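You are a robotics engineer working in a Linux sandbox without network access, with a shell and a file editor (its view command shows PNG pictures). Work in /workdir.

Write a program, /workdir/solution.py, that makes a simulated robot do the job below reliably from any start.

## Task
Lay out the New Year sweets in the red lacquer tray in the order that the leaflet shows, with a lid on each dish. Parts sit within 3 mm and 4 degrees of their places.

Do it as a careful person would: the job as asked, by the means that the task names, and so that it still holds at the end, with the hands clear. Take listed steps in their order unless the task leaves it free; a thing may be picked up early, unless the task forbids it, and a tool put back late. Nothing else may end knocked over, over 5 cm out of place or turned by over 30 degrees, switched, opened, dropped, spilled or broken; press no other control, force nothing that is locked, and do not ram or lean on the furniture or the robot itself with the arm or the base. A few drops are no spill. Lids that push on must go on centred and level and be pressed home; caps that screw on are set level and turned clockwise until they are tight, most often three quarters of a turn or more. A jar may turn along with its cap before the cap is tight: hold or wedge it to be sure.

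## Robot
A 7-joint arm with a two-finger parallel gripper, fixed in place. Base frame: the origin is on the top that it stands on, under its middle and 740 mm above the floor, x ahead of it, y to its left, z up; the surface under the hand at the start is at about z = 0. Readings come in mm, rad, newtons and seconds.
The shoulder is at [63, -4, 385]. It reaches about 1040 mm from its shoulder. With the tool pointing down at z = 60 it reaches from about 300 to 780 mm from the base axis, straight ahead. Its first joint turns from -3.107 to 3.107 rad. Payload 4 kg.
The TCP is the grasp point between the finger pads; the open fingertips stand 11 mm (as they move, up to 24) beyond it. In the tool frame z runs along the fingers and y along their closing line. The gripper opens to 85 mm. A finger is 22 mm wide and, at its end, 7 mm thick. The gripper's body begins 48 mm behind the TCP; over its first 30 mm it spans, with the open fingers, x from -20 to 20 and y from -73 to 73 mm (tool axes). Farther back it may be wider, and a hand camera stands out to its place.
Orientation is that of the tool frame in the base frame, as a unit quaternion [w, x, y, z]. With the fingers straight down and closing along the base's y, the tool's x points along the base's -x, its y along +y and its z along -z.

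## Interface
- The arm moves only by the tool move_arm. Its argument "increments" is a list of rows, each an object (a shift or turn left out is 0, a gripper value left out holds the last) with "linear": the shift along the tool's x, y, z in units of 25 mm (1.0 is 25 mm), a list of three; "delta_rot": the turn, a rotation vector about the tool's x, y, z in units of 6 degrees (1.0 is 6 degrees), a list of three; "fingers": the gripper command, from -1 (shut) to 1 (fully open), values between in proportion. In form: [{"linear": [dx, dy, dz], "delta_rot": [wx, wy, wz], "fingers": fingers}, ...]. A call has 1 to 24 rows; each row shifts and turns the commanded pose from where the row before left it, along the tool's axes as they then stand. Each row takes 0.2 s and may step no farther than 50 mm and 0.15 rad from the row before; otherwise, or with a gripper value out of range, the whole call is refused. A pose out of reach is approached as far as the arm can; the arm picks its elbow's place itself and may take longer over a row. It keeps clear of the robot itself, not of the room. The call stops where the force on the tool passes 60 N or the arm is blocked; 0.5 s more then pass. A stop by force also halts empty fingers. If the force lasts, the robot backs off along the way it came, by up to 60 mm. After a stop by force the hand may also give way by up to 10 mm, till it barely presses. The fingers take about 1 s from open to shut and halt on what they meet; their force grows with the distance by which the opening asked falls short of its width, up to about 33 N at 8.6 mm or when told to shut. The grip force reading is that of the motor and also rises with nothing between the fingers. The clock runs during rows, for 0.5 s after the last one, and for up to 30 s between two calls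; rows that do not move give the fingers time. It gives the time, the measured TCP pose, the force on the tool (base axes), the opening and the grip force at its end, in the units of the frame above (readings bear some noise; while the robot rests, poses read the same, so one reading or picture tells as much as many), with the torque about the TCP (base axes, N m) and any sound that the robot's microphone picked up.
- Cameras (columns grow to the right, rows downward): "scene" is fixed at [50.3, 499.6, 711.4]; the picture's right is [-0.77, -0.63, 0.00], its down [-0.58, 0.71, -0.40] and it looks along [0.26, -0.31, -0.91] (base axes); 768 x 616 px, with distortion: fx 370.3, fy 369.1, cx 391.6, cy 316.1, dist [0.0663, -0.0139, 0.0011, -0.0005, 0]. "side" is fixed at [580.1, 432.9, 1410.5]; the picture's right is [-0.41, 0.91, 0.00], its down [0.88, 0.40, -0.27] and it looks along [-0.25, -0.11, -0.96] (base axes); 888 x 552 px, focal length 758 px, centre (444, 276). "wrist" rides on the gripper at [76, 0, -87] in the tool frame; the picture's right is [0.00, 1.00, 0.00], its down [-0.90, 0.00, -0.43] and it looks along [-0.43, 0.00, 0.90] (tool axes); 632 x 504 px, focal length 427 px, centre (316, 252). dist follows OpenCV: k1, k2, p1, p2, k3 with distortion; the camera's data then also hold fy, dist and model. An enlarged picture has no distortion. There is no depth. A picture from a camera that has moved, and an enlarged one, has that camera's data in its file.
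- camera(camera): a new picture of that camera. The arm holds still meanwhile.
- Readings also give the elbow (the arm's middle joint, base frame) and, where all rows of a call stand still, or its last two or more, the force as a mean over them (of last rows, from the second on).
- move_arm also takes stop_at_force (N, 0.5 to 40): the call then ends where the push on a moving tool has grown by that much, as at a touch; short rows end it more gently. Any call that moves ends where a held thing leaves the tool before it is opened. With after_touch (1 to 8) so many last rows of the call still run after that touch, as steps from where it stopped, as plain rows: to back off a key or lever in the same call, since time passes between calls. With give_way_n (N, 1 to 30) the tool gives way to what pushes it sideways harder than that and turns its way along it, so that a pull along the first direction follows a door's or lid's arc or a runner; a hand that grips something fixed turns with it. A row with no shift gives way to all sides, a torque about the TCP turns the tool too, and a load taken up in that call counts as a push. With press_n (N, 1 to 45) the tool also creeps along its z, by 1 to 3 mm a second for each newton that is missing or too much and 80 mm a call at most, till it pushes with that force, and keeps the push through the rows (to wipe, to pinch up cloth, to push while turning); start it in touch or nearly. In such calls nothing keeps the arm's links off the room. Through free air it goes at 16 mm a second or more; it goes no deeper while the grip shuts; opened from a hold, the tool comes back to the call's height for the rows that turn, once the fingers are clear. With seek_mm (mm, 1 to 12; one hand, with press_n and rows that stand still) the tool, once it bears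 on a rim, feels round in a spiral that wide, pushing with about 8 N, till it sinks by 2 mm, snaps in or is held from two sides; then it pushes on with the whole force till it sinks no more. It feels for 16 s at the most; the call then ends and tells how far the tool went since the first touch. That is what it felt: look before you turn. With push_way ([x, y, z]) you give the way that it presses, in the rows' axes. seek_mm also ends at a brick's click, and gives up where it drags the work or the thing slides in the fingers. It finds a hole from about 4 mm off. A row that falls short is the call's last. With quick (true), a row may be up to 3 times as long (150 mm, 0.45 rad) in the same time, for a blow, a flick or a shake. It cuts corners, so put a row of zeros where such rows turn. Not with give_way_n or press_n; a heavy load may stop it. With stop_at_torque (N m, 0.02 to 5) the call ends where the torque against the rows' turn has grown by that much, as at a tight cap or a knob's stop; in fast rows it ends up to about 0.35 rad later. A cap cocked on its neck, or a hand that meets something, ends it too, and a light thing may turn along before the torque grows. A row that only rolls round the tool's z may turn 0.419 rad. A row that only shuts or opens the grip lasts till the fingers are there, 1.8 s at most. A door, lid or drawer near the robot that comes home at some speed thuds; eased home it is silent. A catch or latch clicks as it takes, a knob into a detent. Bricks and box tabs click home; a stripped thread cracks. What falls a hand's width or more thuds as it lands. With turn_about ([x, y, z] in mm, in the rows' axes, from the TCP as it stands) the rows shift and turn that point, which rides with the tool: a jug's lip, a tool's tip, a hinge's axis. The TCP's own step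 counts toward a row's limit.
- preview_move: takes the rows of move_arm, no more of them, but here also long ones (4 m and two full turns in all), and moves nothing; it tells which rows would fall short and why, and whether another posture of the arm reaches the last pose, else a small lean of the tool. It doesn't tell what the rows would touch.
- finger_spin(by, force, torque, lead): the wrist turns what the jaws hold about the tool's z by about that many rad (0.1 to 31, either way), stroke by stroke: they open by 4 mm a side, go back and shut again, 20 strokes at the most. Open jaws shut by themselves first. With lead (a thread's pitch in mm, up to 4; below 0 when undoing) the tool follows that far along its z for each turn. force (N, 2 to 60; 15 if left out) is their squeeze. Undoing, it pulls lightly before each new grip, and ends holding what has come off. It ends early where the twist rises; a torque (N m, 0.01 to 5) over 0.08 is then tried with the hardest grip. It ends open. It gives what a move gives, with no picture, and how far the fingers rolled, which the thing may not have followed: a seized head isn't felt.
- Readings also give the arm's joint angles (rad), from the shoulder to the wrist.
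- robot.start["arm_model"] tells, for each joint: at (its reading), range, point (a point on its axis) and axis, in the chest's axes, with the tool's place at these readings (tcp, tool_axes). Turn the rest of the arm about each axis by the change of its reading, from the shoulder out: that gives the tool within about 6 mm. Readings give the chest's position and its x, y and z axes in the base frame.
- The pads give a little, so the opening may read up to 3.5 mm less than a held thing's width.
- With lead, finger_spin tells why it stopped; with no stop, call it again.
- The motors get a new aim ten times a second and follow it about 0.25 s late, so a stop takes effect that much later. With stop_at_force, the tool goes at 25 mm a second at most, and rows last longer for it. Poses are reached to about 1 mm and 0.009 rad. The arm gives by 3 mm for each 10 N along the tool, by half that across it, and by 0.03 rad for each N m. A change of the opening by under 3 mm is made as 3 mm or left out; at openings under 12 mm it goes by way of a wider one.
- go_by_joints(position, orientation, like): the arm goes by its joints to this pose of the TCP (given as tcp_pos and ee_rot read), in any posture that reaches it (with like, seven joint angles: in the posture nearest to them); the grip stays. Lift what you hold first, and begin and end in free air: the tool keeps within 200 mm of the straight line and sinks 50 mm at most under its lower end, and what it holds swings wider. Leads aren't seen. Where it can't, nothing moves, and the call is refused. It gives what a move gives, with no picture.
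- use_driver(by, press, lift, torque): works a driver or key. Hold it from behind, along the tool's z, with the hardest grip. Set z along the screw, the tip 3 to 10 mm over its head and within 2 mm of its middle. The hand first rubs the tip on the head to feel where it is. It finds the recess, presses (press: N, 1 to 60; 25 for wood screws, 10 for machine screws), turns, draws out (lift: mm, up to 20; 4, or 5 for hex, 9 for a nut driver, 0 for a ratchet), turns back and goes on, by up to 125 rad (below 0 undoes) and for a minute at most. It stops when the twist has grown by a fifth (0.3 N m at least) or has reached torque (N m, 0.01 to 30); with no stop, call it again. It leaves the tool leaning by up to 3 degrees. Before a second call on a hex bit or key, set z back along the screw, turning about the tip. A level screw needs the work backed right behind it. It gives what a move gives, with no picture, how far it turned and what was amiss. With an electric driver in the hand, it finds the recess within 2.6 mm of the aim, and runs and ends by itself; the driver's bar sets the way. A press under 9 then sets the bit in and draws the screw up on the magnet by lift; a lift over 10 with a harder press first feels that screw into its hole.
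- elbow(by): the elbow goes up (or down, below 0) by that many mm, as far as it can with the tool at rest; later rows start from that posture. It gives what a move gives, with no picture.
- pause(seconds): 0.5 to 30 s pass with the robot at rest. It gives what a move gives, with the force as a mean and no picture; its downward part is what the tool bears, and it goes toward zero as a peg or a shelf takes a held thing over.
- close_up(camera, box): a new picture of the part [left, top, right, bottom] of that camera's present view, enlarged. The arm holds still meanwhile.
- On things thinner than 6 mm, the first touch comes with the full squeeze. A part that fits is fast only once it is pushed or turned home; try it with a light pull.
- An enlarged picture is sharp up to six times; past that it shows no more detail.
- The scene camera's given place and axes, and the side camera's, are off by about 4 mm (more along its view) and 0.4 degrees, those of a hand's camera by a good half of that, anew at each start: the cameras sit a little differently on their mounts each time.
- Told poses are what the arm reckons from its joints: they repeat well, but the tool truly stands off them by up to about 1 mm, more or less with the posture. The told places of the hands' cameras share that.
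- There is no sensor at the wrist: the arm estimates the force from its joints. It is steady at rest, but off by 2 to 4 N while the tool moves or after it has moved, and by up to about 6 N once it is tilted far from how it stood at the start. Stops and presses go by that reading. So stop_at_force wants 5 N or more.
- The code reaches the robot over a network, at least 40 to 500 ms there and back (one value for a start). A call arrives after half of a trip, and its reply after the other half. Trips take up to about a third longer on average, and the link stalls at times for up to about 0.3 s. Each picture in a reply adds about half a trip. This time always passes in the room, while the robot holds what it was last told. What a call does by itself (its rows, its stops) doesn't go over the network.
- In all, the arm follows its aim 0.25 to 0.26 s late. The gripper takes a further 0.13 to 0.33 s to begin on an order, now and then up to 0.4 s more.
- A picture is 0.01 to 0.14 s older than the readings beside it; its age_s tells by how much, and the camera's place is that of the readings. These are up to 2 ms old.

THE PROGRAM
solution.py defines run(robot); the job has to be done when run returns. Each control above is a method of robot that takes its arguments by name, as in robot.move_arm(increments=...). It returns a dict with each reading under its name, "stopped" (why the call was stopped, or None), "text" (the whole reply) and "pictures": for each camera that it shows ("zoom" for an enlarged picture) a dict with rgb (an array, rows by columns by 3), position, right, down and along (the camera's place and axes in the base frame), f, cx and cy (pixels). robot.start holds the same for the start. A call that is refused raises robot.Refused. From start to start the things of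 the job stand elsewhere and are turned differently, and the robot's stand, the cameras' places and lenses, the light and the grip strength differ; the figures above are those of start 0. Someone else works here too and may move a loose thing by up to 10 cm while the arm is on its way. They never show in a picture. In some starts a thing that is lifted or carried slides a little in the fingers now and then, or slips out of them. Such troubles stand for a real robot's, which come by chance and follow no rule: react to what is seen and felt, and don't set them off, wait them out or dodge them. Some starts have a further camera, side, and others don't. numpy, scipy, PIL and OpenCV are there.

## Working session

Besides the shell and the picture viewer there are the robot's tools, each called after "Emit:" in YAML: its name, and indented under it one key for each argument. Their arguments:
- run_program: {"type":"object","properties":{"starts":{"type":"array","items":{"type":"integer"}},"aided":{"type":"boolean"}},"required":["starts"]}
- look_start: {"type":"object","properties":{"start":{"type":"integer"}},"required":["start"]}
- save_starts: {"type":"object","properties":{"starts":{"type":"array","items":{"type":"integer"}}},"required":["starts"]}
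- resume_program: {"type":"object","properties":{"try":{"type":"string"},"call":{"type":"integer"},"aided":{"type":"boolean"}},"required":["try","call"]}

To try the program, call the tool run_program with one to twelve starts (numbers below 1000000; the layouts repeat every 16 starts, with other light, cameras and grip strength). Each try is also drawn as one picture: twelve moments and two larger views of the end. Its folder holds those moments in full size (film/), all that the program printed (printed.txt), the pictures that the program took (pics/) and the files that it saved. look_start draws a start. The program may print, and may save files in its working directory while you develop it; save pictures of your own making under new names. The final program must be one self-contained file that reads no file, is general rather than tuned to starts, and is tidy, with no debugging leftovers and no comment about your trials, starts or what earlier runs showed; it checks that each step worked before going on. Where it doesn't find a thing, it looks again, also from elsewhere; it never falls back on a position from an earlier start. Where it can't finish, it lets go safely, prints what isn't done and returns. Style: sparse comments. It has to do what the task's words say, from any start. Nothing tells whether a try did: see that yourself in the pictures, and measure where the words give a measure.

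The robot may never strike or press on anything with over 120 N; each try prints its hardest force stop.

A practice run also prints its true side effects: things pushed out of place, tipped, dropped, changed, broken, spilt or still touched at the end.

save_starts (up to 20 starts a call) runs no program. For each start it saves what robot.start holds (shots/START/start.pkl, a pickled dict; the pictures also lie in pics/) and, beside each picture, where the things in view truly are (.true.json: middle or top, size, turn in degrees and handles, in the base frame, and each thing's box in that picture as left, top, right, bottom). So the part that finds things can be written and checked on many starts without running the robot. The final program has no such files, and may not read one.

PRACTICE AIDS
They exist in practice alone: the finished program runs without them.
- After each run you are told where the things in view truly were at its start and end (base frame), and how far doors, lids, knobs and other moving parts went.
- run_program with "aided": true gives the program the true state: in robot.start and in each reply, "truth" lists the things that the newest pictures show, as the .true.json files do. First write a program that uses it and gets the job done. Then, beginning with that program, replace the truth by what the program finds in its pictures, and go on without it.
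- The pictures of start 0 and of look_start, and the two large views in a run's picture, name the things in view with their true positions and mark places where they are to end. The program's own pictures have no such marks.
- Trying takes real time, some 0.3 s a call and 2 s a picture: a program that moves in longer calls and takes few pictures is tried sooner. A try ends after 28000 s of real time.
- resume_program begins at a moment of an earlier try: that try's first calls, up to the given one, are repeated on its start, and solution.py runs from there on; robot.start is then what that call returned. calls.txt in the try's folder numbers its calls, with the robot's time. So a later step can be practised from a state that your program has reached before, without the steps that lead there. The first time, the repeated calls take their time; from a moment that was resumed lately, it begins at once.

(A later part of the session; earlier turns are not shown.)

View /workdir/dev/w.png

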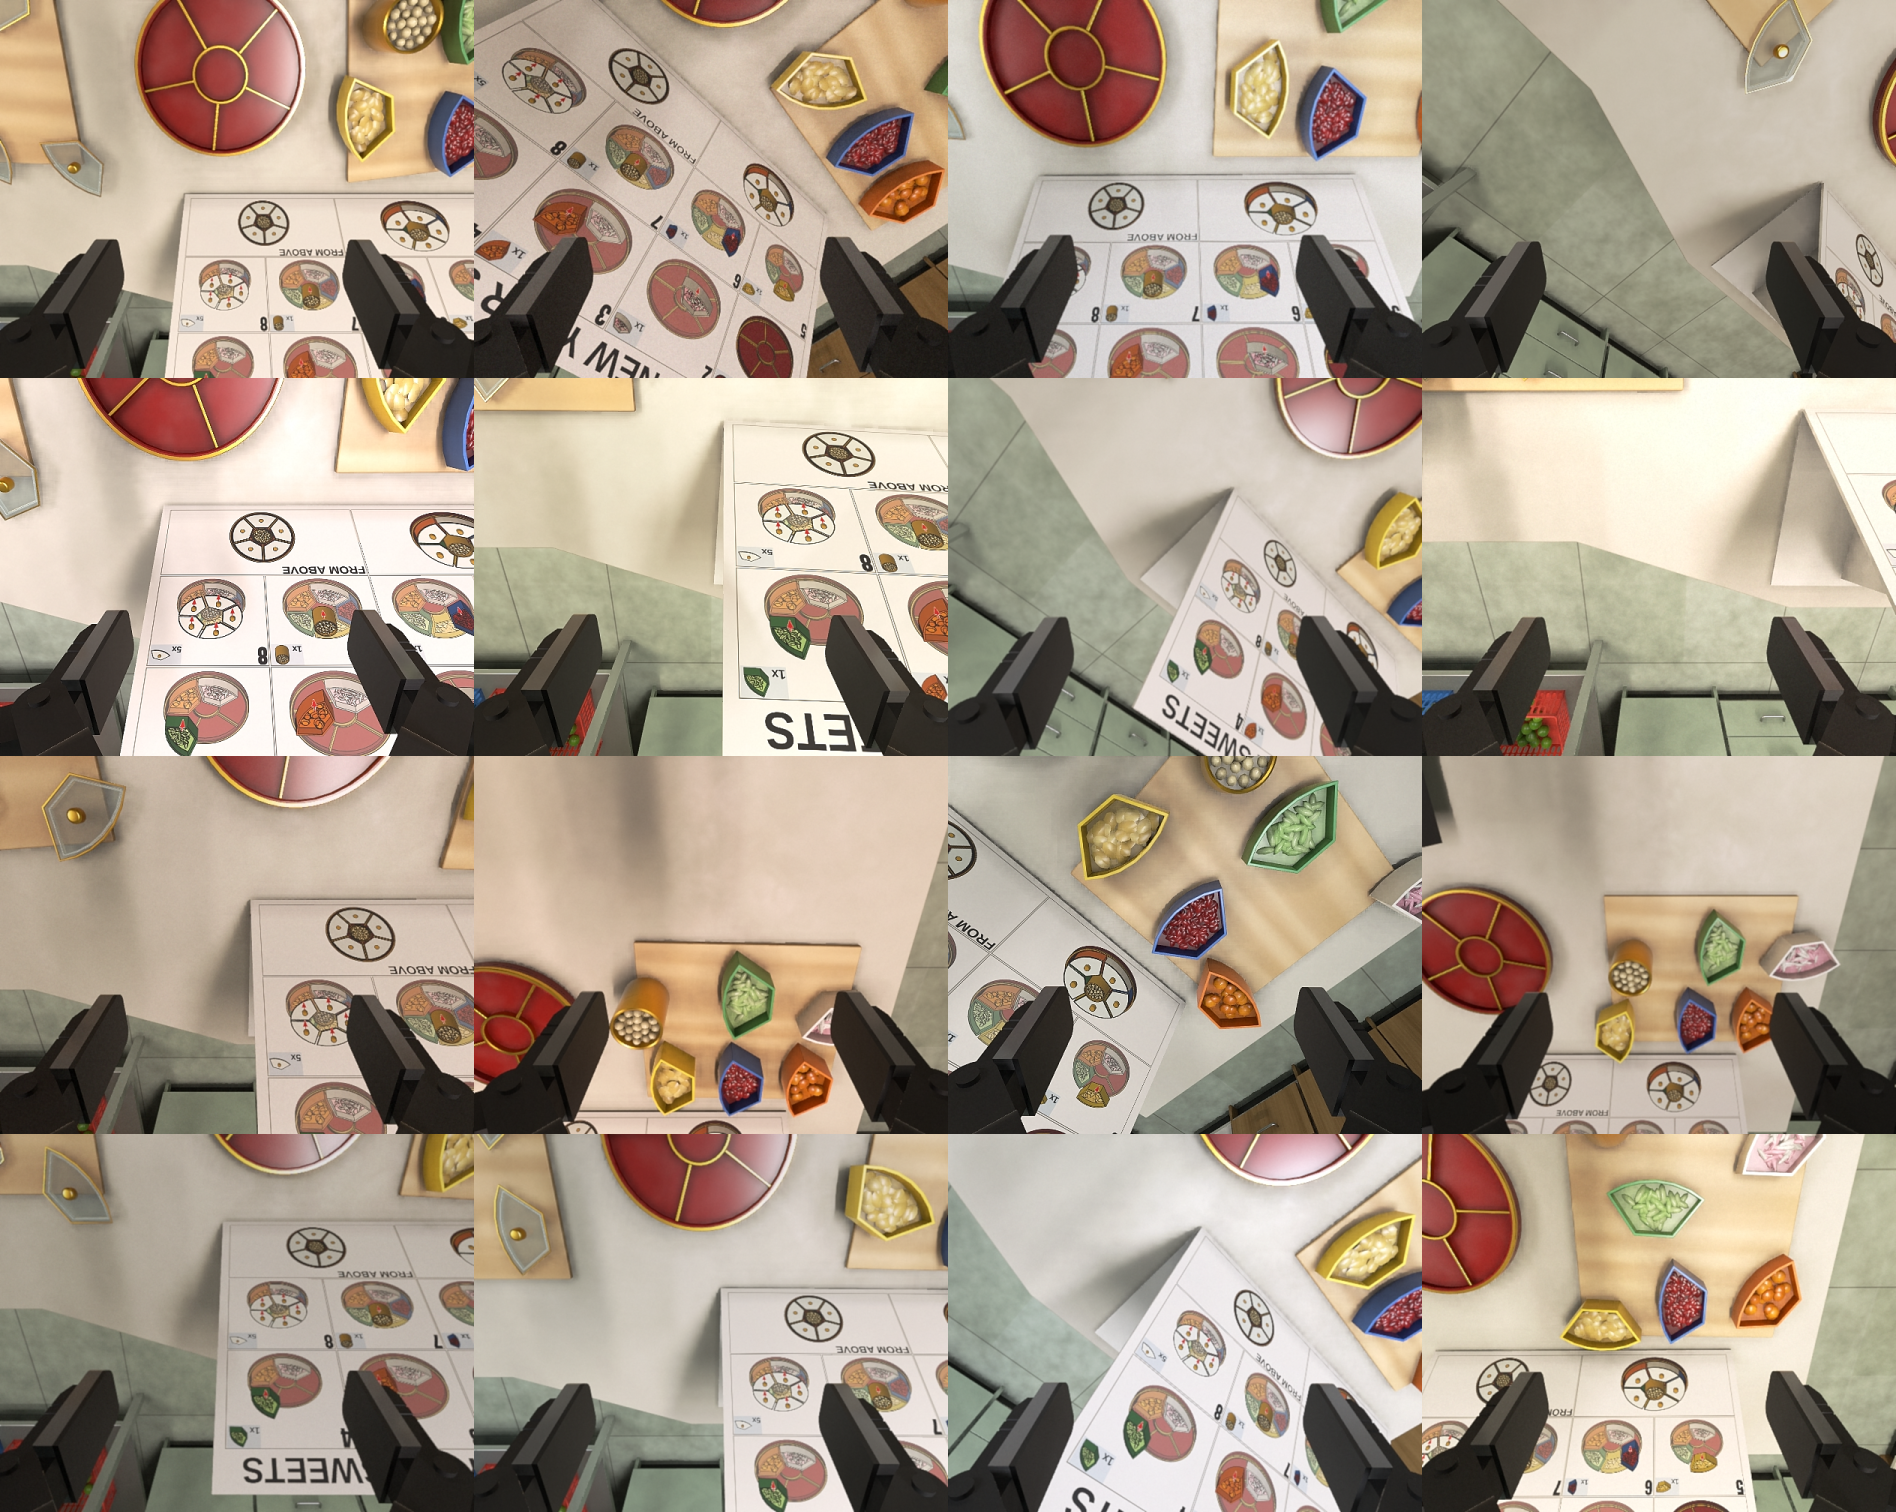

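```bash
cd /workdir; cat > dev/exlib.py <<'EOF'
import numpy as np, pickle, time
from scipy.spatial.transform import Rotation as Rot
DOWN = np.diag([-1.0, 1.0, -1.0])
def rz(a):
    return Rot.from_rotvec([0, 0, a]).as_matrix()
def qmat(q):
    return Rot.from_quat([q[1], q[2], q[3], q[0]]).as_matrix()
class Arm:
    def __init__(s, robot):
        s.r = robot; s.last = robot.start; s.g = 1.0; s.log = []
    @property
    def p(s): return np.array(s.last['tcp_pos'], float)
    @property
    def R(s): return qmat(s.last['ee_rot'])
    def go(s, p, R, g=None, step=40, **kw):
        p0, R0 = s.p, s.R
        p = np.array(p, float)
        if g is not None: s.g = g
        rv = Rot.from_matrix(R0.T @ R).as_rotvec()
        n = int(max(1, np.ceil(np.linalg.norm(p - p0) / step), np.ceil(np.linalg.norm(rv) / 0.14)))
        rows = []
        for i in range(n):
            Ri = R0 @ Rot.from_rotvec(rv * i / n).as_matrix()
            rows.append(dict(linear=list(Ri.T @ (p - p0) / n / 25), delta_rot=list(rv / n / np.radians(6)), fingers=s.g))
        for k in range(0, n, 24):
            s.last = s.r.move_arm(increments=rows[k:k + 24], **kw)
        e = Rot.from_matrix(s.R @ R.T).as_rotvec()
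        print('go', p.round(1), 'err', (s.p - p).round(2), e.round(4), 't', s.last['t'], 'F', s.last['contact_force'], 'w', s.last['width'], s.last['finger_force'], 'q', s.last['joint angles'], s.last['stopped'], list(s.last.get('pictures', {})))
        return s.last
    def keep(s, tag, rep):
        s.log.append((tag, rep)); pickle.dump(s.log, open('log.pkl', 'wb'))
        return rep
def proj(pic, P):
    d = np.array(P, float) - pic['position']
    return np.array([pic['cx'] + pic['f'] * (d @ pic['right']) / (d @ pic['along']), pic['cy'] + pic['f'] * (d @ pic['down']) / (d @ pic['along'])])
EOF
cat dev/exlib.py > solution.py; cat >> solution.py <<'EOF'
def run(robot):
    a = Arm(robot)
    T = robot.start['truth']
    print(type(T), T if not isinstance(T, list) else T[:2])
    print([m for m in dir(robot) if not m.startswith('_')])
    a.keep('start', robot.start)
    r = a.go([330, 427, 330], DOWN)
    print(r['text'])
    tilt = Rot.from_rotvec([0, -0.55, 0]).as_matrix()
    a.go([330, 427, 330], tilt @ DOWN)
    r = a.keep('leaf', robot.camera(camera='wrist')); print(r['text'])
    r = a.keep('leafz', robot.close_up(camera='wrist', box=[60, 0, 570, 380])); print(r['text'], {k: v if k != 'rgb' else v.shape for k, v in r['pictures']['zoom'].items()})
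    a.go([330, 270, 200], DOWN)
    a.go([310, 270, 140], DOWN)
    r = a.keep('tray', robot.camera(camera='wrist'))
    r = a.keep('trayz', robot.close_up(camera='wrist', box=[116, 20, 516, 400])); print({k: v if k != 'rgb' else v.shape for k, v in r['pictures']['zoom'].items()})
    a.go([241, 545, 140], rz(0.14+1.57) @ DOWN)
    a.go([241, 545, 90], rz(0.14+1.57) @ DOWN)
    r = a.keep('dish', robot.camera(camera='wrist'))
    r = a.keep('dishz', robot.close_up(camera='wrist', box=[166, 120, 466, 400]))
    a.go([241, 545, 140], rz(0.14) @ DOWN)
    a.go([241, 545, 90], rz(0.14) @ DOWN)
    r = a.keep('dish', robot.camera(camera='wrist'))
    r = a.keep('dishz', robot.close_up(camera='wrist', box=[166, 120, 466, 400]))
    a.go([300, 400, 200], DOWN)
    a.go([401, -39, 200], DOWN)
    a.go([401, -39, 70], DOWN)
    r = a.keep('lid', robot.camera(camera='wrist'))
    r = a.keep('lidz', robot.close_up(camera='wrist', box=[166, 120, 466, 400]))
    a.go([401, -39, 200], DOWN)
EOF
```

```text
(no output)
```

Emit:
run_program:
  starts: [0]
  aided: true

```text
start 0: the program ran to its end; ended at 29 s after 22 calls; force stops 0; side effects: none; picture: runs/003_start0/film.png
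truly, at the start (base frame, mm): red lacquer tray middle [307.0, 270.0, 10.0], turned -97.0 degrees; white sweet dish middle [194.0, 659.0, 25.0], turned 179.0 degrees; clear petal lid middle [420.0, 78.0, 20.0], turned -50.0 degrees; orange sweet dish middle [319.0, 676.0, 25.0], turned 109.0 degrees; clear petal lid middle [401.0, -39.0, 20.0], turned 99.0 degrees; green sweet dish middle [241.0, 545.0, 25.0], turned -82.0 degrees; clear petal lid middle [358.0, -134.0, 20.0], turned -92.0 degrees; yellow sweet dish middle [353.0, 444.0, 25.0], turned -76.0 degrees; clear petal lid middle [217.0, 41.0, 20.0], turned -102.0 degrees; blue sweet dish middle [374.0, 564.0, 25.0], turned -82.0 degrees; clear petal lid middle [231.0, -75.0, 20.0], turned 55.0 degrees; gold lotus seed cup middle [253.0, 458.0, 39.0], turned -82.0 degrees; sweet tray leaflet middle [564.0, 427.0, 133.0], turned -90.0 degrees; sweet dish board middle [307.0, 555.0, 4.0], turned -82.0 degrees
truly, at the end (base frame, mm): red lacquer tray middle [307.0, 270.0, 10.0], turned -97.0 degrees; white sweet dish middle [194.0, 659.0, 25.0], turned 179.0 degrees; clear petal lid middle [420.0, 78.0, 20.0], turned -50.0 degrees; orange sweet dish middle [319.0, 676.0, 25.0], turned 109.0 degrees; clear petal lid middle [401.0, -39.0, 20.0], turned 99.0 degrees; green sweet dish middle [241.0, 545.0, 25.0], turned -82.0 degrees; clear petal lid middle [358.0, -134.0, 20.0], turned -92.0 degrees; yellow sweet dish middle [353.0, 444.0, 25.0], turned -76.0 degrees; clear petal lid middle [217.0, 41.0, 20.0], turned -102.0 degrees; blue sweet dish middle [374.0, 564.0, 25.0], turned -82.0 degrees; clear petal lid middle [231.0, -75.0, 20.0], turned 55.0 degrees; gold lotus seed cup middle [253.0,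 458.0, 39.0], turned -82.0 degrees; dish lid board middle [294.0, -44.0, 4.0], turned -92.0 degrees; yellow t-shirt middle [344.0, -320.0, 37.0], its own corners (two of the hem, then the upper outer ends) [[340.0, -241.0, 6.0], [348.0, -313.0, 6.0], [246.0, -369.0, 6.0], [421.0, -265.0, 6.0]], the middle of its top edge [321.0, -404.0, 10.0], 21% lying open; blue washing trug middle [335.0, -317.0, 43.0], turned 180.0 degrees
1.0, 748.0]
joints allow a turn about the tool's z of: [5.934, -1.745]
chest position: [-0.1, -0.1, 384.8]
chest axes: [[1.0, 0.0, 0.0], [0.0, 1.0, 0.0], [0.0, 0.0, 1.0]]
go [330. 427. 330.] err [ 0.  -0.3 -1. ] [-0.0005 -0.003   0.0019] t 4.0 F [1.6, 2.0, -0.6] w 85.1 0.1 q [1.342, 0.436, 0.03, 1.719, 0.66, 0.948, 1.443] None []
taken
1.24 times; it has an f, cx and cy of its own {'position': array([219.6, 427. , 363.4]), 'right': array([-3.9e-03,  1.0e+00, -9.0e-04]), 'down': array([0.5413, 0.0029, 0.8409]), 'along': array([ 0.8409,  0.0028, -0.5413]), 'f': 528.6, 'cx': 317.2, 'cy': 312.3, 'age_s': 0.087, 'rgb': (504, 632, 3)}
go [330. 270. 200.] err [-0.3  0.7  0.3] [0.    0.006 0.002] t 7.5 F [2.0, 1.3, -1.3] w 85.1 0.1 q [0.632, 0.487, -0.202, 2.009, 0.147, 0.663, 2.217] None []
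go [310. 270. 140.] err [ 0.   1.2 -0.5] [0.002 0.002 0.002] t 8.6 F [0.8, 0.7, 1.6] w 85.1 0.0 q [0.703, 0.604, -0.161, 2.105, 0.206, 0.447, 2.122] None []
{'position': array([234.1, 271.3, 227.1]), 'right': array([-0.003 ,  1.    ,  0.0029]), 'down': array([0.903 , 0.0015, 0.4296]), 'along': array([ 0.4296,  0.0039, -0.903 ]), 'f': 565.8, 'cx': 316.0, 'cy': 307.7, 'age_s': 0.097, 'rgb': (504, 632, 3)}
go [241. 545. 140.] err [ 0.3  0.5 -1.1] [-0.0026 -0.003  -0.0032] t 12.9 F [2.3, 0.5, 0.4] w 85.1 0.0 q [0.86, 1.07, -0.815, 1.325, 0.808, 1.089, 3.061] None []
go [241. 545.  90.] err [ 0.4 -0.3  0.3] [0.0026 0.003  0.0037] t 14.0 F [1.3, 1.7, 1.0] w 85.1 0.0 q [0.867, 1.138, -0.777, 1.349, 0.857, 0.997, 3.039] None []
go [241. 545. 140.] err [-0.5 -0.5  0.1] [-0.0014 -0.0081 -0.0019] t 18.0 F [0.1, -1.1, -0.6] w 85.1 0.1 q [1.007, 0.96, -0.476, 1.34, 0.489, 0.956, 1.688] None []
go [241. 545.  90.] err [ 0.2  1.  -0.2] [ 0.0037  0.0043 -0.0019] t 19.2 F [2.5, 0.4, -0.1] w 85.1 0.0 q [1.011, 1.042, -0.457, 1.351, 0.517, 0.866, 1.676] None []
go [300. 400. 200.] err [ 0.1 -0.8  0.2] [-0.002 -0.002  0.   ] t 21.9 F [2.1, 2.2, -2.0] w 85.1 0.0 q [0.702, 0.679, -0.508, 1.719, 0.419, 0.855, 1.745] None []
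go [401. -39. 200.] err [ 0.5 -0.2  0.2] [0.006 0.002 0.004] t 25.0 F [1.8, 1.1, 1.9] w 85.1 0.0 q [-0.559, 0.489, -0.583, 2.121, 0.431, 0.651, 2.824] None []
go [401. -39.  70.] err [ 0.2  0.1 -0.5] [-0.002 -0.002  0.002] t 26.5 F [2.3, -0.2, 0.7] w 85.1 0.1 q [-0.271, 0.78, -0.213, 2.206, 0.747, 0.223, 2.527] None []
go [401. -39. 200.] err [-0.3  0.6  0.9] [-0.008 -0.006  0.002] t 28.8 F [1.4, 1.0, -2.0] w 85.1 0.0 q [-0.557, 0.483, -0.597, 2.129, 0.459, 0.648, 2.786] None []
```

```bash
cd /workdir; ls runs/003_start0 runs/003_start0/pics; head -c 3000 runs/003_start0/printed.txt; cat runs/003_start0/calls.txt | cut -c1-200 | head -30
```

```text
runs/003_start0:
calls.txt
film
film.png
log.pkl
pics
printed.txt
solution.py

runs/003_start0/pics:
000_scene.json
000_scene.png
000_side.json
000_side.png
000_wrist.json
000_wrist.png
003_wrist.json
003_wrist.png
004_zoom.json
004_zoom.png
008_wrist.json
008_wrist.png
009_zoom.json
009_zoom.png
013_wrist.json
013_wrist.png
014_zoom.json
014_zoom.png
018_wrist.json
018_wrist.png
019_zoom.json
019_zoom.png
024_wrist.json
024_wrist.png
025_zoom.json
025_zoom.png
<class 'list'> [{'name': 'red lacquer tray', 'centre': [307.0, 270.0, 10.0], 'size': [198.0, 198.0, 20.0], 'yaw': -97.0, 'tilt': 0, 'foot_top_z': [0.0, 20.0]}, {'name': 'white sweet dish', 'centre': [194.0, 659.0, 25.0], 'size': [57.0, 103.0, 34.0], 'yaw': 179.0, 'tilt': 0, 'foot_top_z': [8.0, 42.0]}]
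['Refused', 'start']
go [330. 427. 330.] err [ 0.1 -0.8  0.8] [ 0.     0.    -0.002] t 2.2 F [1.3, 1.0, 1.3] w 85.1 0.1 q [0.88, 0.534, -0.202, 1.398, 0.108, 1.22, 2.047] None []
t: 2.2
tcp_pos: [330.1, 426.2, 330.8]
ee_rot: [0.0, 0.001, 1.0, 0.0]
contact_force: [1.3, 1.0, 1.3]
ft_torque: [-0.36, 0.05, -0.03]
width: 85.1
finger_force: 0.1
joint angles: [0.88, 0.534, -0.202, 1.398, 0.108, 1.22, 2.047]
elbow: [199.9, 161.0, 748.0]
joints allow a turn about the tool's z of: [5.934, -1.745]
chest position: [-0.1, -0.1, 384.8]
chest axes: [[1.0, 0.0, 0.0], [0.0, 1.0, 0.0], [0.0, 0.0, 1.0]]
go [330. 427. 330.] err [ 0.  -0.3 -1. ] [-0.0005 -0.003   0.0019] t 4.0 F [1.6, 2.0, -0.6] w 85.1 0.1 q [1.342, 0.436, 0.03, 1.719, 0.66, 0.948, 1.443] None []
taken
1.24 times; it has an f, cx and cy of its own {'position': array([219.6, 427. , 363.4]), 'right': array([-3.9e-03,  1.0e+00, -9.0e-04]), 'down': array([0.5413, 0.0029, 0.8409]), 'along': array([ 0.8409,  0.0028, -0.5413]), 'f': 528.6, 'cx': 317.2, 'cy': 312.3, 'age_s': 0.087, 'rgb': (504, 632, 3)}
go [330. 270. 200.] err [-0.3  0.7  0.3] [0.    0.006 0.002] t 7.5 F [2.0, 1.3, -1.3] w 85.1 0.1 q [0.632, 0.487, -0.202, 2.009, 0.147, 0.663, 2.217] None []
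go [310. 270. 140.] err [ 0.   1.2 -0.5] [0.002 0.002 0.002] t 8.6 F [0.8, 0.7, 1.6] w 85.1 0.0 q [0.703, 0.604, -0.161, 2.105, 0.206, 0.447, 2.122] None []
{'position': array([234.1, 271.3, 227.1]), 'right': array([-0.003 ,  1.    ,  0.0029]), 'down': array([0.903 , 0.0015, 0.4296]), 'along': array([ 0.4296,  0.0039, -0.903 ]), 'f': 565.8, 'cx': 316.0, 'cy': 307.7, 'age_s': 0.097, 'rgb': (504, 632, 3)}
go [241. 545. 140.] err [ 0.3  0.5 -1.1] [-0.0026 -0.003  -0.0032] t 12.9 F [2.3, 0.5, 0.4] w 85.1 0.0 q [0.86, 1.07, -0.815, 1.325, 0.808, 1.089, 3.061] None []
go [241. 545.  90.] err [ 0.4 -0.3  0.3] [0.0026 0.003  0.0037] t 14.0 F [1.3, 1.7, 1.0] w 85.1 0.0 q [0.867, 1.138, -0.777, 1.349, 0.857, 0.997, 3.039] None []
go [241. 545. 140.] err [-0.5 -0.5  0.1] [-0.0014 -0.0081 -0.0019] t 18.0 F [0.1, -1.1, -0.6] w 85.1 0.1 q [1.007, 0.96, -0.476, 1.34, 0.489, 0.956, 1.688] None []
go [241. 545.  90.] err [ 0.2  1.  -0.2] [ 0.0037  0.0043 -0.0019] t 19.2 F [2.5, 0.4, -0.1] w 85.1 0.0 q [1.011, 1.042, -0.457, 1.351, 0.517, 0.866, 1.676] None []
go [300. 400. 200.] err [ 0.1 -0.8  0.2] [-0.002 -0.002  0.   ] t 21.9 F [2.1, 2.2, -2.0] w 85.1 0.0 q [0.702, 0.679, -0.508, 1.719, 0.419, 0.855, 1.745] None []
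go [401. -39. 200.] err [ 0.5 -0.2  0.2] [0.006 0.002 0.004] t 25.0 F [1.8, 1.1, 1.9] w 85.1 0.0 q [-0.559, 0.489, -0.583, 2.121, 0.431, 0.651, 2.824] None []
go [401. -39.  70.] err [ 0.2  0.1 -0.5] [-0.002 -0.002  0.002] t 26.5 F [2.3, -0.2, 0.7] w 85.1 0.1 1 2.2 s move_arm
2 4.0 s move_arm
3 4.2 s camera
4 4.6 s close_up
5 7.5 s move_arm
6 8.6 s move_arm
7 8.9 s camera
8 9.2 s close_up
9 12.9 s move_arm
10 14.0 s move_arm
11 14.2 s camera
12 14.6 s close_up
13 18.0 s move_arm
14 19.2 s move_arm
15 19.4 s camera
16 19.8 s close_up
17 21.9 s move_arm
18 25.0 s move_arm
19 26.5 s move_arm
20 26.8 s camera
21 27.1 s close_up
22 28.8 s move_arm
```

```bash
cd /workdir; cat > dev/mont.py <<'EOF'
import sys, cv2, numpy as np
def mont(files, out, cols=2, w=None):
    ims=[cv2.imread(f) if isinstance(f,str) else f for f in files]
    if w: ims=[cv2.resize(i,(w,int(i.shape[0]*w/i.shape[1])),interpolation=cv2.INTER_AREA) for i in ims]
    H=max(i.shape[0] for i in ims); W=max(i.shape[1] for i in ims)
    rows=(len(ims)+cols-1)//cols
    M=np.zeros((H*rows,W*cols,3),np.uint8)
    for k,i in enumerate(ims):
        M[k//cols*H:k//cols*H+i.shape[0],k%cols*W:k%cols*W+i.shape[1]]=i
    cv2.imwrite(out,M)
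if __name__=='__main__':
    mont(sys.argv[4:],sys.argv[1],int(sys.argv[2]),int(sys.argv[3]) or None)
EOF
P=runs/003_start0/pics; python3 dev/mont.py dev/v.png 2 0 $P/004_zoom.png $P/009_zoom.png $P/014_zoom.png $P/019_zoom.png $P/025_zoom.png $P/024_wrist.png
```

```text
(no output)
```

View /workdir/dev/v.png

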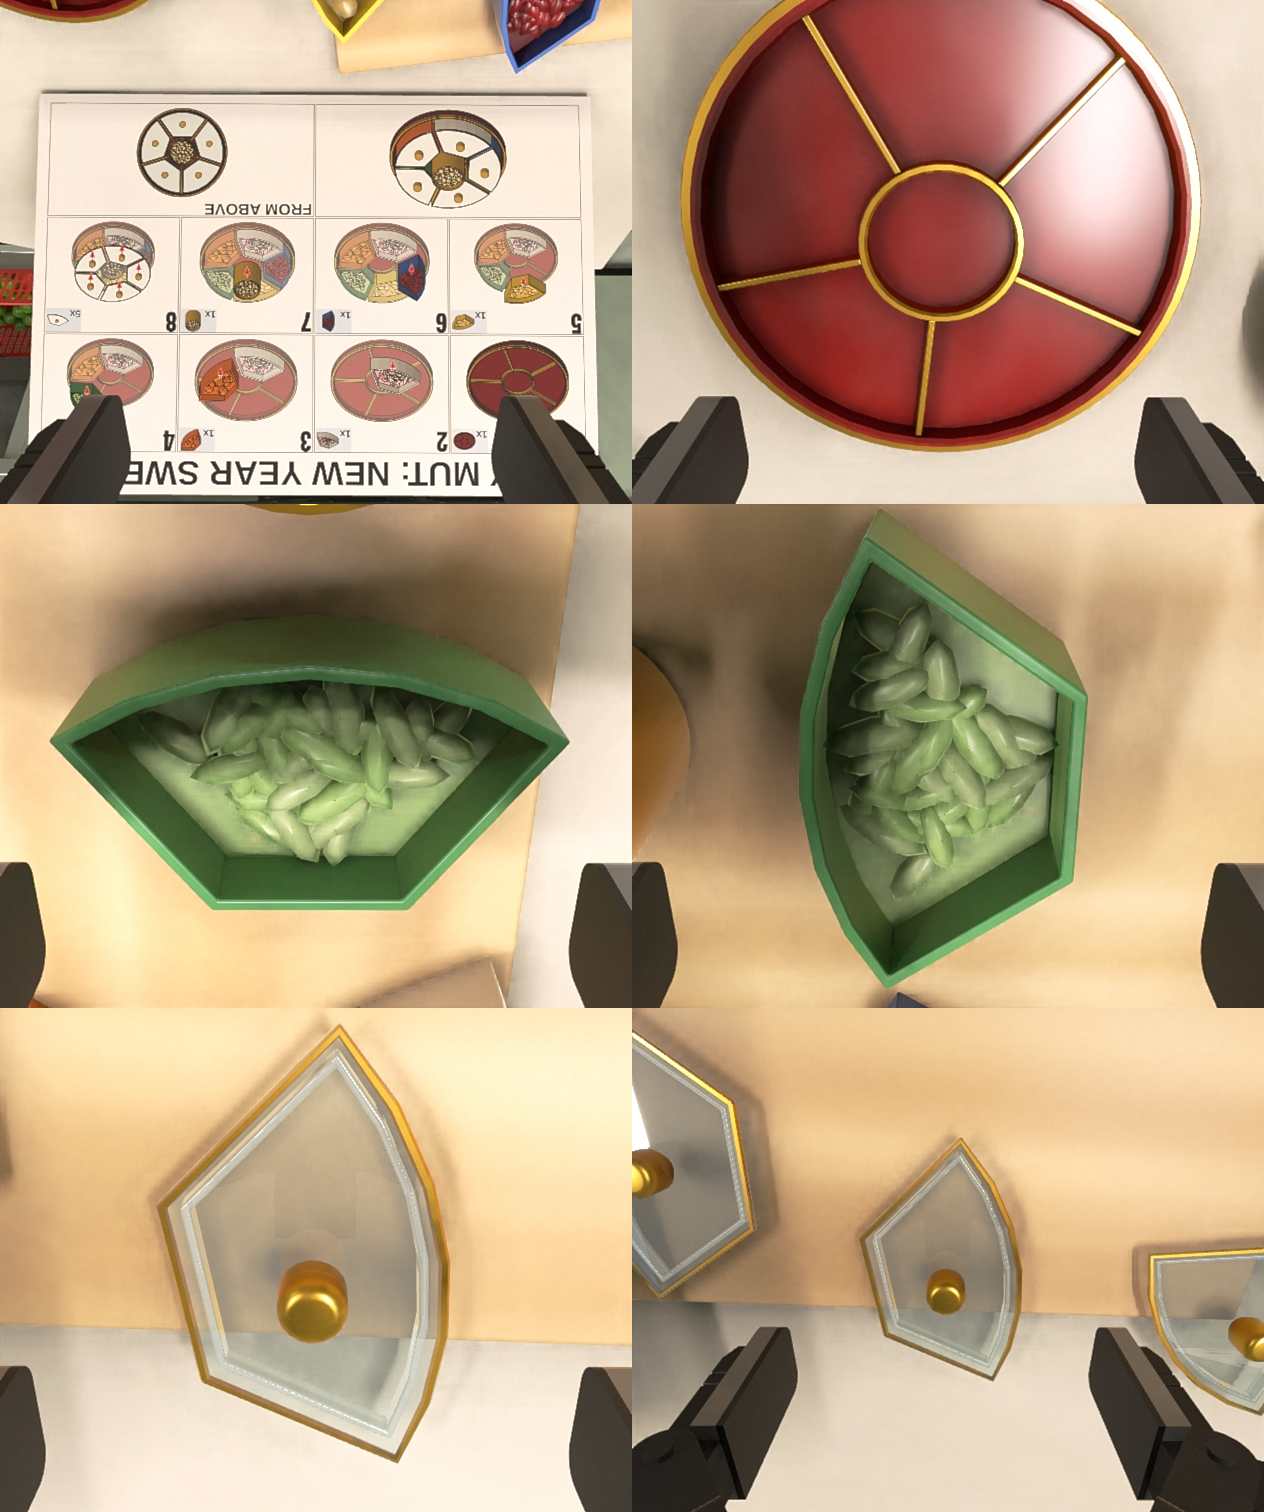

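```bash
cd /workdir; cat > dev/truth.py <<'EOF'
import json,glob,numpy as np
def truth(s):
    T=[]
    for f in sorted(glob.glob(f'/workdir/shots/{s}/pics/*.true.json')):
        for x in json.load(open(f))['things']:
            if not any(y['name']==x['name'] and y['centre']==x['centre'] for y in T): T.append(x)
    return T
EOF
cat > dev/a1.py <<'EOF'
import sys; sys.path.insert(0,'dev')
from truth import *
import pickle, cv2
from scipy.spatial import cKDTree
def outline(x):
    c=np.array(x['centre'][:2]); a=np.radians(x['yaw'])
    if 'cup' in x['name']:
        t=np.linspace(0,6.28,100); return c+28*np.c_[np.cos(t),np.sin(t)]
    t=np.radians(np.linspace(-34.5,34.5,7)); P=np.r_[np.c_[91*np.cos(t)-62.5,91*np.sin(t)],[[-28.5,22],[-28.5,-22]]]
    P=np.concatenate([np.linspace(P[i],P[(i+1)%len(P)],30) for i in range(len(P))])
    R=np.array([[np.cos(a),-np.sin(a)],[np.sin(a),np.cos(a)]]); return c+P@R.T
for s in range(16):
    T=truth(s)
    print(s,[(x['name'].split()[0],x['tilt'],x['foot_top_z'],x['size']) for x in T if x.get('tilt') and 'shirt' not in x['name']])
    D=[x for x in T if ('dish' in x['name'] and 'board' not in x['name']) or 'cup' in x['name']]
    g=[]
    for i,x in enumerate(D):
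        for y in D[:i]:
            d=cKDTree(outline(x)).query(outline(y))[0].min()
            if d<28: g.append((x['name'].split()[0],y['name'].split()[0],round(d)))
    print('   gaps',g, 'lid r',sorted(round(np.hypot(x['centre'][0]-60,x['centre'][1])) for x in T if 'clear' in x['name']), 'tray r',[round(np.hypot(x['centre'][0]-60,x['centre'][1])) for x in T if 'lacq' in x['name']])
print(set(x['name'] for s in range(16) for x in truth(s)))
print([x for x in truth(0) if 'board' in x['name'] or 'trug' in x['name']])
def ray(p,uv):
    if 'dist' in p:
        K=np.array([[p['f'],0,p['cx']],[0,p['fy'],p['cy']],[0,0,1]]); x,y=cv2.undistortPoints(np.array([[uv]],float),K,p['dist'])[0,0]
    else: x,y=(uv[0]-p['cx'])/p['f'],(uv[1]-p['cy'])/p['f']
    d=p['along']+x*p['right']+y*p['down']; return p['position'],d/np.linalg.norm(d)
def tri(rs):
    A=sum(np.eye(3)-np.outer(d,d) for o,d in rs); b=sum((np.eye(3)-np.outer(d,d))@o for o,d in rs); return np.linalg.solve(A,b)
P=pickle.load(open('shots/0/start.pkl','rb'))['pictures']
for n,a,b in [('plate corner',(464,322),(436,186)),('plate c2',(569,394),(482,117)),('pole',(569,358),(453,122)),('plate c3',(604,196),(273,141))]:
    print(n,tri([ray(P['scene'],a),ray(P['side'],b)]).round())
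EOF
python3 dev/a1.py; python3 - <<'EOF'
import sys; sys.path.insert(0,'/workdir/dev')
from mont import *
mont([f'/workdir/shots/{s}/pics/000_side.png' for s in (1,3,9,15)],'/workdir/dev/v.png',2,700)
EOF
```

```text
0 []
   gaps [] lid r [162, 187, 327, 343, 368] tray r [366]
1 [('clear', 10, [-3.0, 41.0], [57.0, 103.0, 23.0])]
   gaps [] lid r [228, 294, 354, 387, 436] tray r [308]
2 [('clear', 12, [-4.0, 39.0], [57.0, 103.0, 23.0]), ('orange', 10, [-2.0, 48.0], [57.0, 103.0, 34.0]), ('gold', 15, [-3.0, 77.0], [56.0, 56.0, 62.0])]
   gaps [] lid r [182, 239, 335, 335, 362] tray r [379]
3 [('white', 9, [-2.0, 50.0], [57.0, 103.0, 34.0])]
   gaps [('gold', 'green', 26)] lid r [206, 271, 375, 384, 440] tray r [338]
4 [('white', 16, [-1.0, 49.0], [57.0, 103.0, 34.0]), ('clear', 11, [-3.0, 41.0], [57.0, 103.0, 23.0]), ('orange', 15, [0.0, 48.0], [57.0, 103.0, 34.0]), ('green', 9, [-2.0, 50.0], [57.0, 103.0, 34.0])]
   gaps [] lid r [150, 169, 309, 337, 341] tray r [291]
5 [('clear', 11, [-3.0, 42.0], [57.0, 103.0, 23.0])]
   gaps [('blue', 'green', 21), ('blue', 'yellow', 27)] lid r [208, 211, 329, 335, 362] tray r [366]
6 []
   gaps [('green', 'white', 28)] lid r [202, 235, 260, 352, 363] tray r [302]
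7 [('white', 10, [-2.0, 49.0], [57.0, 103.0, 34.0])]
   gaps [('gold', 'yellow', 26)] lid r [189, 242, 298, 348, 385] tray r [319]
8 [('white', 10, [-3.0, 51.0], [57.0, 103.0, 34.0]), ('gold', 15, [-4.0, 77.0], [56.0, 56.0, 62.0])]
   gaps [] lid r [172, 205, 313, 338, 343] tray r [348]
9 []
   gaps [] lid r [147, 255, 333, 348, 385] tray r [332]
10 [('white', 10, [-4.0, 49.0], [57.0, 103.0, 34.0])]
   gaps [('blue', 'orange', 20)] lid r [243, 281, 327, 375, 454] tray r [297]
11 [('white', 8, [0.0, 48.0], [57.0, 103.0, 34.0])]
   gaps [] lid r [186, 204, 330, 348, 385] tray r [294]
12 []
   gaps [] lid r [220, 237, 335, 362, 387] tray r [387]
13 []
   gaps [] lid r [189, 197, 321, 330, 362] tray r [323]
14 []
   gaps [] lid r [243, 343, 363, 403, 454] tray r [303]
15 [('gold', 16, [-2.0, 76.0], [56.0, 56.0, 62.0])]
   gaps [] lid r [134, 161, 267, 291, 324] tray r [281]
{'orange sweet dish', 'clear petal lid', 'sweet tray leaflet', 'dish lid board', 'sweet dish board', 'red lacquer tray', 'green sweet dish', 'gold lotus seed cup', 'blue sweet dish', 'yellow sweet dish', 'white sweet dish'}
[{'name': 'sweet dish board', 'centre': [307.0, 555.0, 4.0], 'size': [260.0, 250.0, 8.0], 'yaw': -82.0, 'tilt': 0, 'foot_top_z': [0.0, 8.0], 'box': [167, 322, 365, 519]}]
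plate corner [105. 210. 120.]
plate c2 [-92. 207.  77.]
pole [-57. 160.  90.]
plate c3 [  91. -151.  104.]
```

View /workdir/dev/v.png

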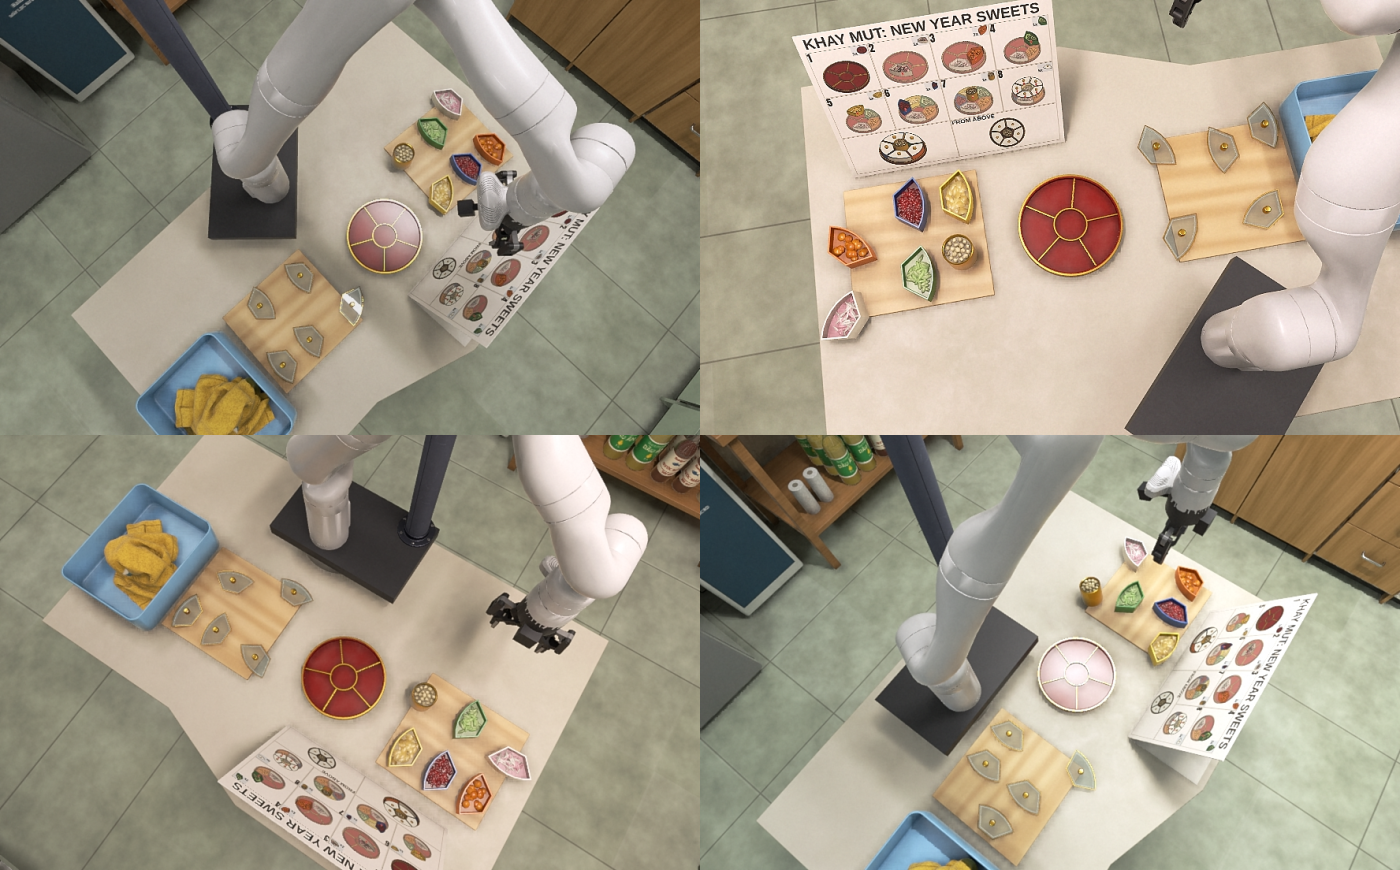

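```bash
cd /workdir; python3 -c "
import pickle
for s in range(16):
    d=pickle.load(open(f'shots/{s}/start.pkl','rb')); print(s,d['joint angles'])
"
cat >> dev/exlib.py <<'EOF'
def pose(psi, lean=0.0):
    return rz(psi) @ Rot.from_rotvec([0, lean, 0]).as_matrix() @ DOWN
def turn(a, p, psi0, psi1, lean=0.0):
    n = int(abs(psi1 - psi0) / 2.5) + 1
    p0 = a.p
    for i in range(1, n + 1):
        a.go(p0 + (np.array(p) - p0) * i / n, pose(psi0 + (psi1 - psi0) * i / n, lean if i == n else 0))
def zoom(a, tag, P, half):
    r = a.last
    R = qmat(r['ee_rot']); p = np.array(r['tcp_pos'])
    pic = dict(position=p + R @ [76, 0, -87], right=R[:, 1], down=R @ [-0.9023, 0, -0.4311], along=R @ [-0.4311, 0, 0.9023], f=426.6, cx=316, cy=252)
    u, v = proj(pic, P); h = half * 426.6 / ((np.array(P) - pic['position']) @ pic['along'])
    box = [int(max(0, u - h * 1.1)), int(max(0, v - h * .88)), int(min(632, u + h * 1.1)), int(min(504, v + h * .88))]
    return a.keep(tag, a.r.close_up(camera='wrist', box=box))
EOF
cat dev/exlib.py > solution.py; cat >> solution.py <<'EOF'
def run(robot):
    a = Arm(robot)
    a.keep('start', robot.start)
    a.go([330, 330, 200], pose(0))
    def rep(tag, r):
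        a.last = r
        print(tag, r['t'], r['tcp_pos'], Rot.from_matrix(qmat(r['ee_rot']) @ DOWN.T).as_rotvec().round(4), r['contact_force'], r['width'], r['finger_force'], r['stopped'])
    for i in range(3): rep('zero', robot.move_arm(increments=[{}]))
    for i in range(6): rep('y+.3', robot.move_arm(increments=[dict(linear=[0, 0.3 / 25, 0])]))
    for i in range(4): rep('y-.5', robot.move_arm(increments=[dict(linear=[0, -0.5 / 25, 0])]))
    for i in range(4): rep('x-1', robot.move_arm(increments=[dict(linear=[1 / 25, 0, 0])]))
    for i in range(3): rep('z-5', robot.move_arm(increments=[dict(linear=[0, 0, 5 / 25])]))
    rep('z-20 slow', robot.move_arm(increments=[dict(linear=[0, 0, 2 / 25])] * 10, stop_at_force=8))
    for i in range(2): rep('zero', robot.move_arm(increments=[{}] * 3))
    for i in range(3): rep('rot', robot.move_arm(increments=[dict(delta_rot=[0, 0, 0.05])]))
    C = np.array([307, 270, 8.]); psi = 0
    for k, ps in enumerate([0, -1.3, -2.6, -3.9]):
        turn(a, C + [0, 0, 150] - 30 * np.array([np.cos(ps), np.sin(ps), 0]), psi, ps); psi = ps
        a.keep('tray', robot.camera(camera='wrist'))
    a.go(C + [0, 0, 70], pose(psi, -0.35))
    a.keep('tray', robot.camera(camera='wrist'))
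    zoom(a, 'trayz', C, 45)
    a.go(C + [0, 0, 150], pose(psi))
    for name, C, half in [('cup', [253, 458, 50.], 55), ('dish', [241, 545, 35.], 65), ('lid', [401, -39, 15.], 65)]:
        C = np.array(C)
        a.go(np.r_[a.p[:2], 170], pose(psi))
        if name == 'lid':
            turn(a, [400, 250, 170], psi, -1.5); psi = -1.5
        a.go(np.r_[C[:2], 170], pose(psi))
        for ps, lean in ([(-3.9, 0), (-2.4, -0.35), (-0.9, 0), (0.4, 0.4)] if name != 'lid' else [(-0.9, 0), (-2.4, -0.45), (-3.9, 0), (-5.3, 0.4)]):
            turn(a, C + [0, 0, 75], psi, ps, lean); psi = ps
            zoom(a, name, C, half)
    a.go([401, -39, 150], pose(psi))
    turn(a, [420, 200, 150], psi, -2.5); psi = -2.5
    for w in (1, 0.4, -0.3, -1):
        a.go([440, 170, 40], pose(psi), g=w)
        a.last = robot.move_arm(increments=[{}] * 4)
        a.keep('fingers', robot.camera(camera='wrist'))
        r = robot.move_arm(increments=[dict(linear=[0, 0, 2 / 25])] * 20, stop_at_force=6)
        rep('touch', r); print(r['text'])
        rep('pause', robot.pause(seconds=0.5))
    a.go([440, 170, 150], pose(psi), g=1)
    p0, R0 = a.p, a.R
    for P, ps, lean in [([200, 0, 35], -3.14, 0), ([200, 0, 35], -3.14, -0.3), ([200, 0, 35], -3.14, -0.45), ([200, 0, 35], -0.4, 0.4), ([790, 100, 35], -3.14, 0)]:
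        rv = Rot.from_matrix(R0.T @ pose(ps, lean)).as_rotvec()
        r = robot.preview_move(increments=[dict(linear=list(R0.T @ (np.array(P) - p0) / 25), delta_rot=list(rv / np.radians(6)))])
        print(P, ps, lean, r)
EOF
```

```text
0 [0.67, 0.316, -0.161, 1.758, 0.056, 1.072, 2.29]
1 [0.248, 0.595, 0.871, 1.524, -0.469, 1.243, -2.452]
2 [0.745, 0.559, -0.202, 1.456, 0.117, 1.14, 2.171]
3 [-0.773, 0.583, 0.096, 1.421, -0.058, 1.141, -2.265]
4 [0.36, 0.454, -0.342, 1.775, 0.182, 0.944, 2.363]
5 [-0.147, 0.658, -0.752, 1.543, 0.48, 1.131, 2.435]
6 [-0.272, 0.492, 0.426, 1.433, -0.206, 1.262, -2.424]
7 [-0.581, 0.794, -1.009, 1.583, 0.716, 1.169, 2.557]
8 [0.171, 0.536, -0.475, 1.742, 0.295, 0.934, 2.377]
9 [1.344, 0.557, -0.162, 1.656, 0.108, 0.935, 1.597]
10 [-0.525, 0.787, -1.045, 1.599, 0.723, 1.185, 2.463]
11 [1.292, 0.417, -0.113, 1.588, 0.051, 1.14, 1.724]
12 [0.143, 0.55, -0.546, 1.443, 0.291, 1.23, 2.421]
13 [0.332, 0.394, -0.377, 1.74, 0.166, 1.038, 2.374]
14 [-0.145, 0.548, 0.494, 1.543, -0.278, 1.119, -2.443]
15 [1.145, 0.583, 0.0, 1.379, 0.0, 1.18, 1.997]
```

Emit:
run_program:
  starts: [0]
  aided: true

```text
start 0: the program ran to its end; ended at 143 s after 100 calls; force stops 0; side effects: none; picture: runs/004_start0/film.png
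truly, at the start (base frame, mm): red lacquer tray middle [307.0, 270.0, 10.0], turned -97.0 degrees; white sweet dish middle [194.0, 659.0, 25.0], turned 179.0 degrees; clear petal lid middle [420.0, 78.0, 20.0], turned -50.0 degrees; orange sweet dish middle [319.0, 676.0, 25.0], turned 109.0 degrees; clear petal lid middle [401.0, -39.0, 20.0], turned 99.0 degrees; green sweet dish middle [241.0, 545.0, 25.0], turned -82.0 degrees; clear petal lid middle [358.0, -134.0, 20.0], turned -92.0 degrees; yellow sweet dish middle [353.0, 444.0, 25.0], turned -76.0 degrees; clear petal lid middle [217.0, 41.0, 20.0], turned -102.0 degrees; blue sweet dish middle [374.0, 564.0, 25.0], turned -82.0 degrees; clear petal lid middle [231.0, -75.0, 20.0], turned 55.0 degrees; gold lotus seed cup middle [253.0, 458.0, 39.0], turned -82.0 degrees; sweet tray leaflet middle [564.0, 427.0, 133.0], turned -90.0 degrees; sweet dish board middle [307.0, 555.0, 4.0], turned -82.0 degrees
truly, at the end (base frame, mm): red lacquer tray middle [307.0, 270.0, 10.0], turned -97.0 degrees; white sweet dish middle [194.0, 659.0, 25.0], turned 179.0 degrees; clear petal lid middle [420.0, 78.0, 20.0], turned -50.0 degrees; orange sweet dish middle [319.0, 676.0, 25.0], turned 109.0 degrees; clear petal lid middle [401.0, -39.0, 20.0], turned 99.0 degrees; green sweet dish middle [241.0, 545.0, 25.0], turned -82.0 degrees; clear petal lid middle [358.0, -134.0, 20.0], turned -92.0 degrees; yellow sweet dish middle [353.0, 444.0, 25.0], turned -76.0 degrees; clear petal lid middle [217.0, 41.0, 20.0], turned -102.0 degrees; blue sweet dish middle [374.0, 564.0, 25.0], turned -82.0 degrees; clear petal lid middle [231.0, -75.0, 20.0], turned 55.0 degrees; gold lotus seed cup middle [253.0,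 458.0, 39.0], turned -82.0 degrees; sweet tray leaflet middle [564.0, 427.0, 133.0], turned -90.0 degrees; dish lid board middle [294.0, -44.0, 4.0], turned -92.0 degrees; sweet dish board middle [307.0, 555.0, 4.0], turned -82.0 degrees
0.0, 250.0, 8.0], 'yaw': -92.0, 'tilt': 0, 'foot_top_z': [0.0, 8.0]}, {'name': 'sweet dish board', 'centre': [307.0, 555.0, 4.0], 'size': [260.0, 250.0, 8.0], 'yaw': -82.0, 'tilt': 0, 'foot_top_z': [0.0, 8.0]}], 'pictures': {}}
[790, 100, 35] -3.14 0 {'stopped': None, 'text': 'every row is in reach', 'every row is in reach': '', 'truth': [{'name': 'red lacquer tray', 'centre': [307.0, 270.0, 10.0], 'size': [198.0, 198.0, 20.0], 'yaw': -97.0, 'tilt': 0, 'foot_top_z': [0.0, 20.0]}, {'name': 'white sweet dish', 'centre': [194.0, 659.0, 25.0], 'size': [57.0, 103.0, 34.0], 'yaw': 179.0, 'tilt': 0, 'foot_top_z': [8.0, 42.0]}, {'name': 'clear petal lid', 'centre': [420.0, 78.0, 20.0], 'size': [57.0, 103.0, 23.0], 'yaw': -50.0, 'tilt': 0, 'foot_top_z': [8.0, 31.0]}, {'name': 'orange sweet dish', 'centre': [319.0, 676.0, 25.0], 'size': [57.0, 103.0, 34.0], 'yaw': 109.0, 'tilt': 0, 'foot_top_z': [8.0, 42.0]}, {'name': 'clear petal lid', 'centre': [401.0, -39.0, 20.0], 'size': [57.0, 103.0, 23.0], 'yaw': 99.0, 'tilt': 0, 'foot_top_z': [8.0, 31.0]}, {'name': 'green sweet dish', 'centre': [241.0, 545.0, 25.0], 'size': [57.0, 103.0, 34.0], 'yaw': -82.0, 'tilt': 0, 'foot_top_z': [8.0, 42.0]}, {'name': 'clear petal lid', 'centre': [358.0, -134.0, 20.0], 'size': [57.0, 103.0, 23.0], 'yaw': -92.0, 'tilt': 0, 'foot_top_z': [8.0, 31.0]}, {'name': 'yellow sweet dish', 'centre': [353.0, 444.0, 25.0], 'size': [57.0, 103.0, 34.0], 'yaw': -76.0, 'tilt': 0, 'foot_top_z': [8.0, 42.0]}, {'name': 'clear petal lid', 'centre': [217.0, 41.0, 20.0], 'size': [57.0, 103.0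, 23.0], 'yaw': -102.0, 'tilt': 0, 'foot_top_z': [8.0, 31.0]}, {'name': 'blue sweet dish', 'centre': [374.0, 564.0, 25.0], 'size': [57.0, 103.0, 34.0], 'yaw': -82.0, 'tilt': 0, 'foot_top_z': [8.0, 42.0]}, {'name': 'clear petal lid', 'centre': [231.0, -75.0, 20.0], 'size': [57.0, 103.0, 23.0], 'yaw': 55.0, 'tilt': 0, 'foot_top_z': [8.0, 31.0]}, {'name': 'gold lotus seed cup', 'centre': [253.0, 458.0, 39.0], 'size': [56.0, 56.0, 62.0], 'yaw': -82.0, 'tilt': 0, 'foot_top_z': [8.0, 70.0]}, {'name': 'sweet tray leaflet', 'centre': [564.0, 427.0, 133.0], 'size': [420.0, 193.0, 265.0], 'yaw': -90.0, 'tilt': 0, 'foot_top_z': [0.0, 265.0]}, {'name': 'dish lid board', 'centre': [294.0, -44.0, 4.0], 'size': [260.0, 250.0, 8.0], 'yaw': -92.0, 'tilt': 0, 'foot_top_z': [0.0, 8.0]}, {'name': 'sweet dish board', 'centre': [307.0, 555.0, 4.0], 'size': [260.0, 250.0, 8.0], 'yaw': -82.0, 'tilt': 0, 'foot_top_z': [0.0, 8.0]}], 'pictures': {}}
```

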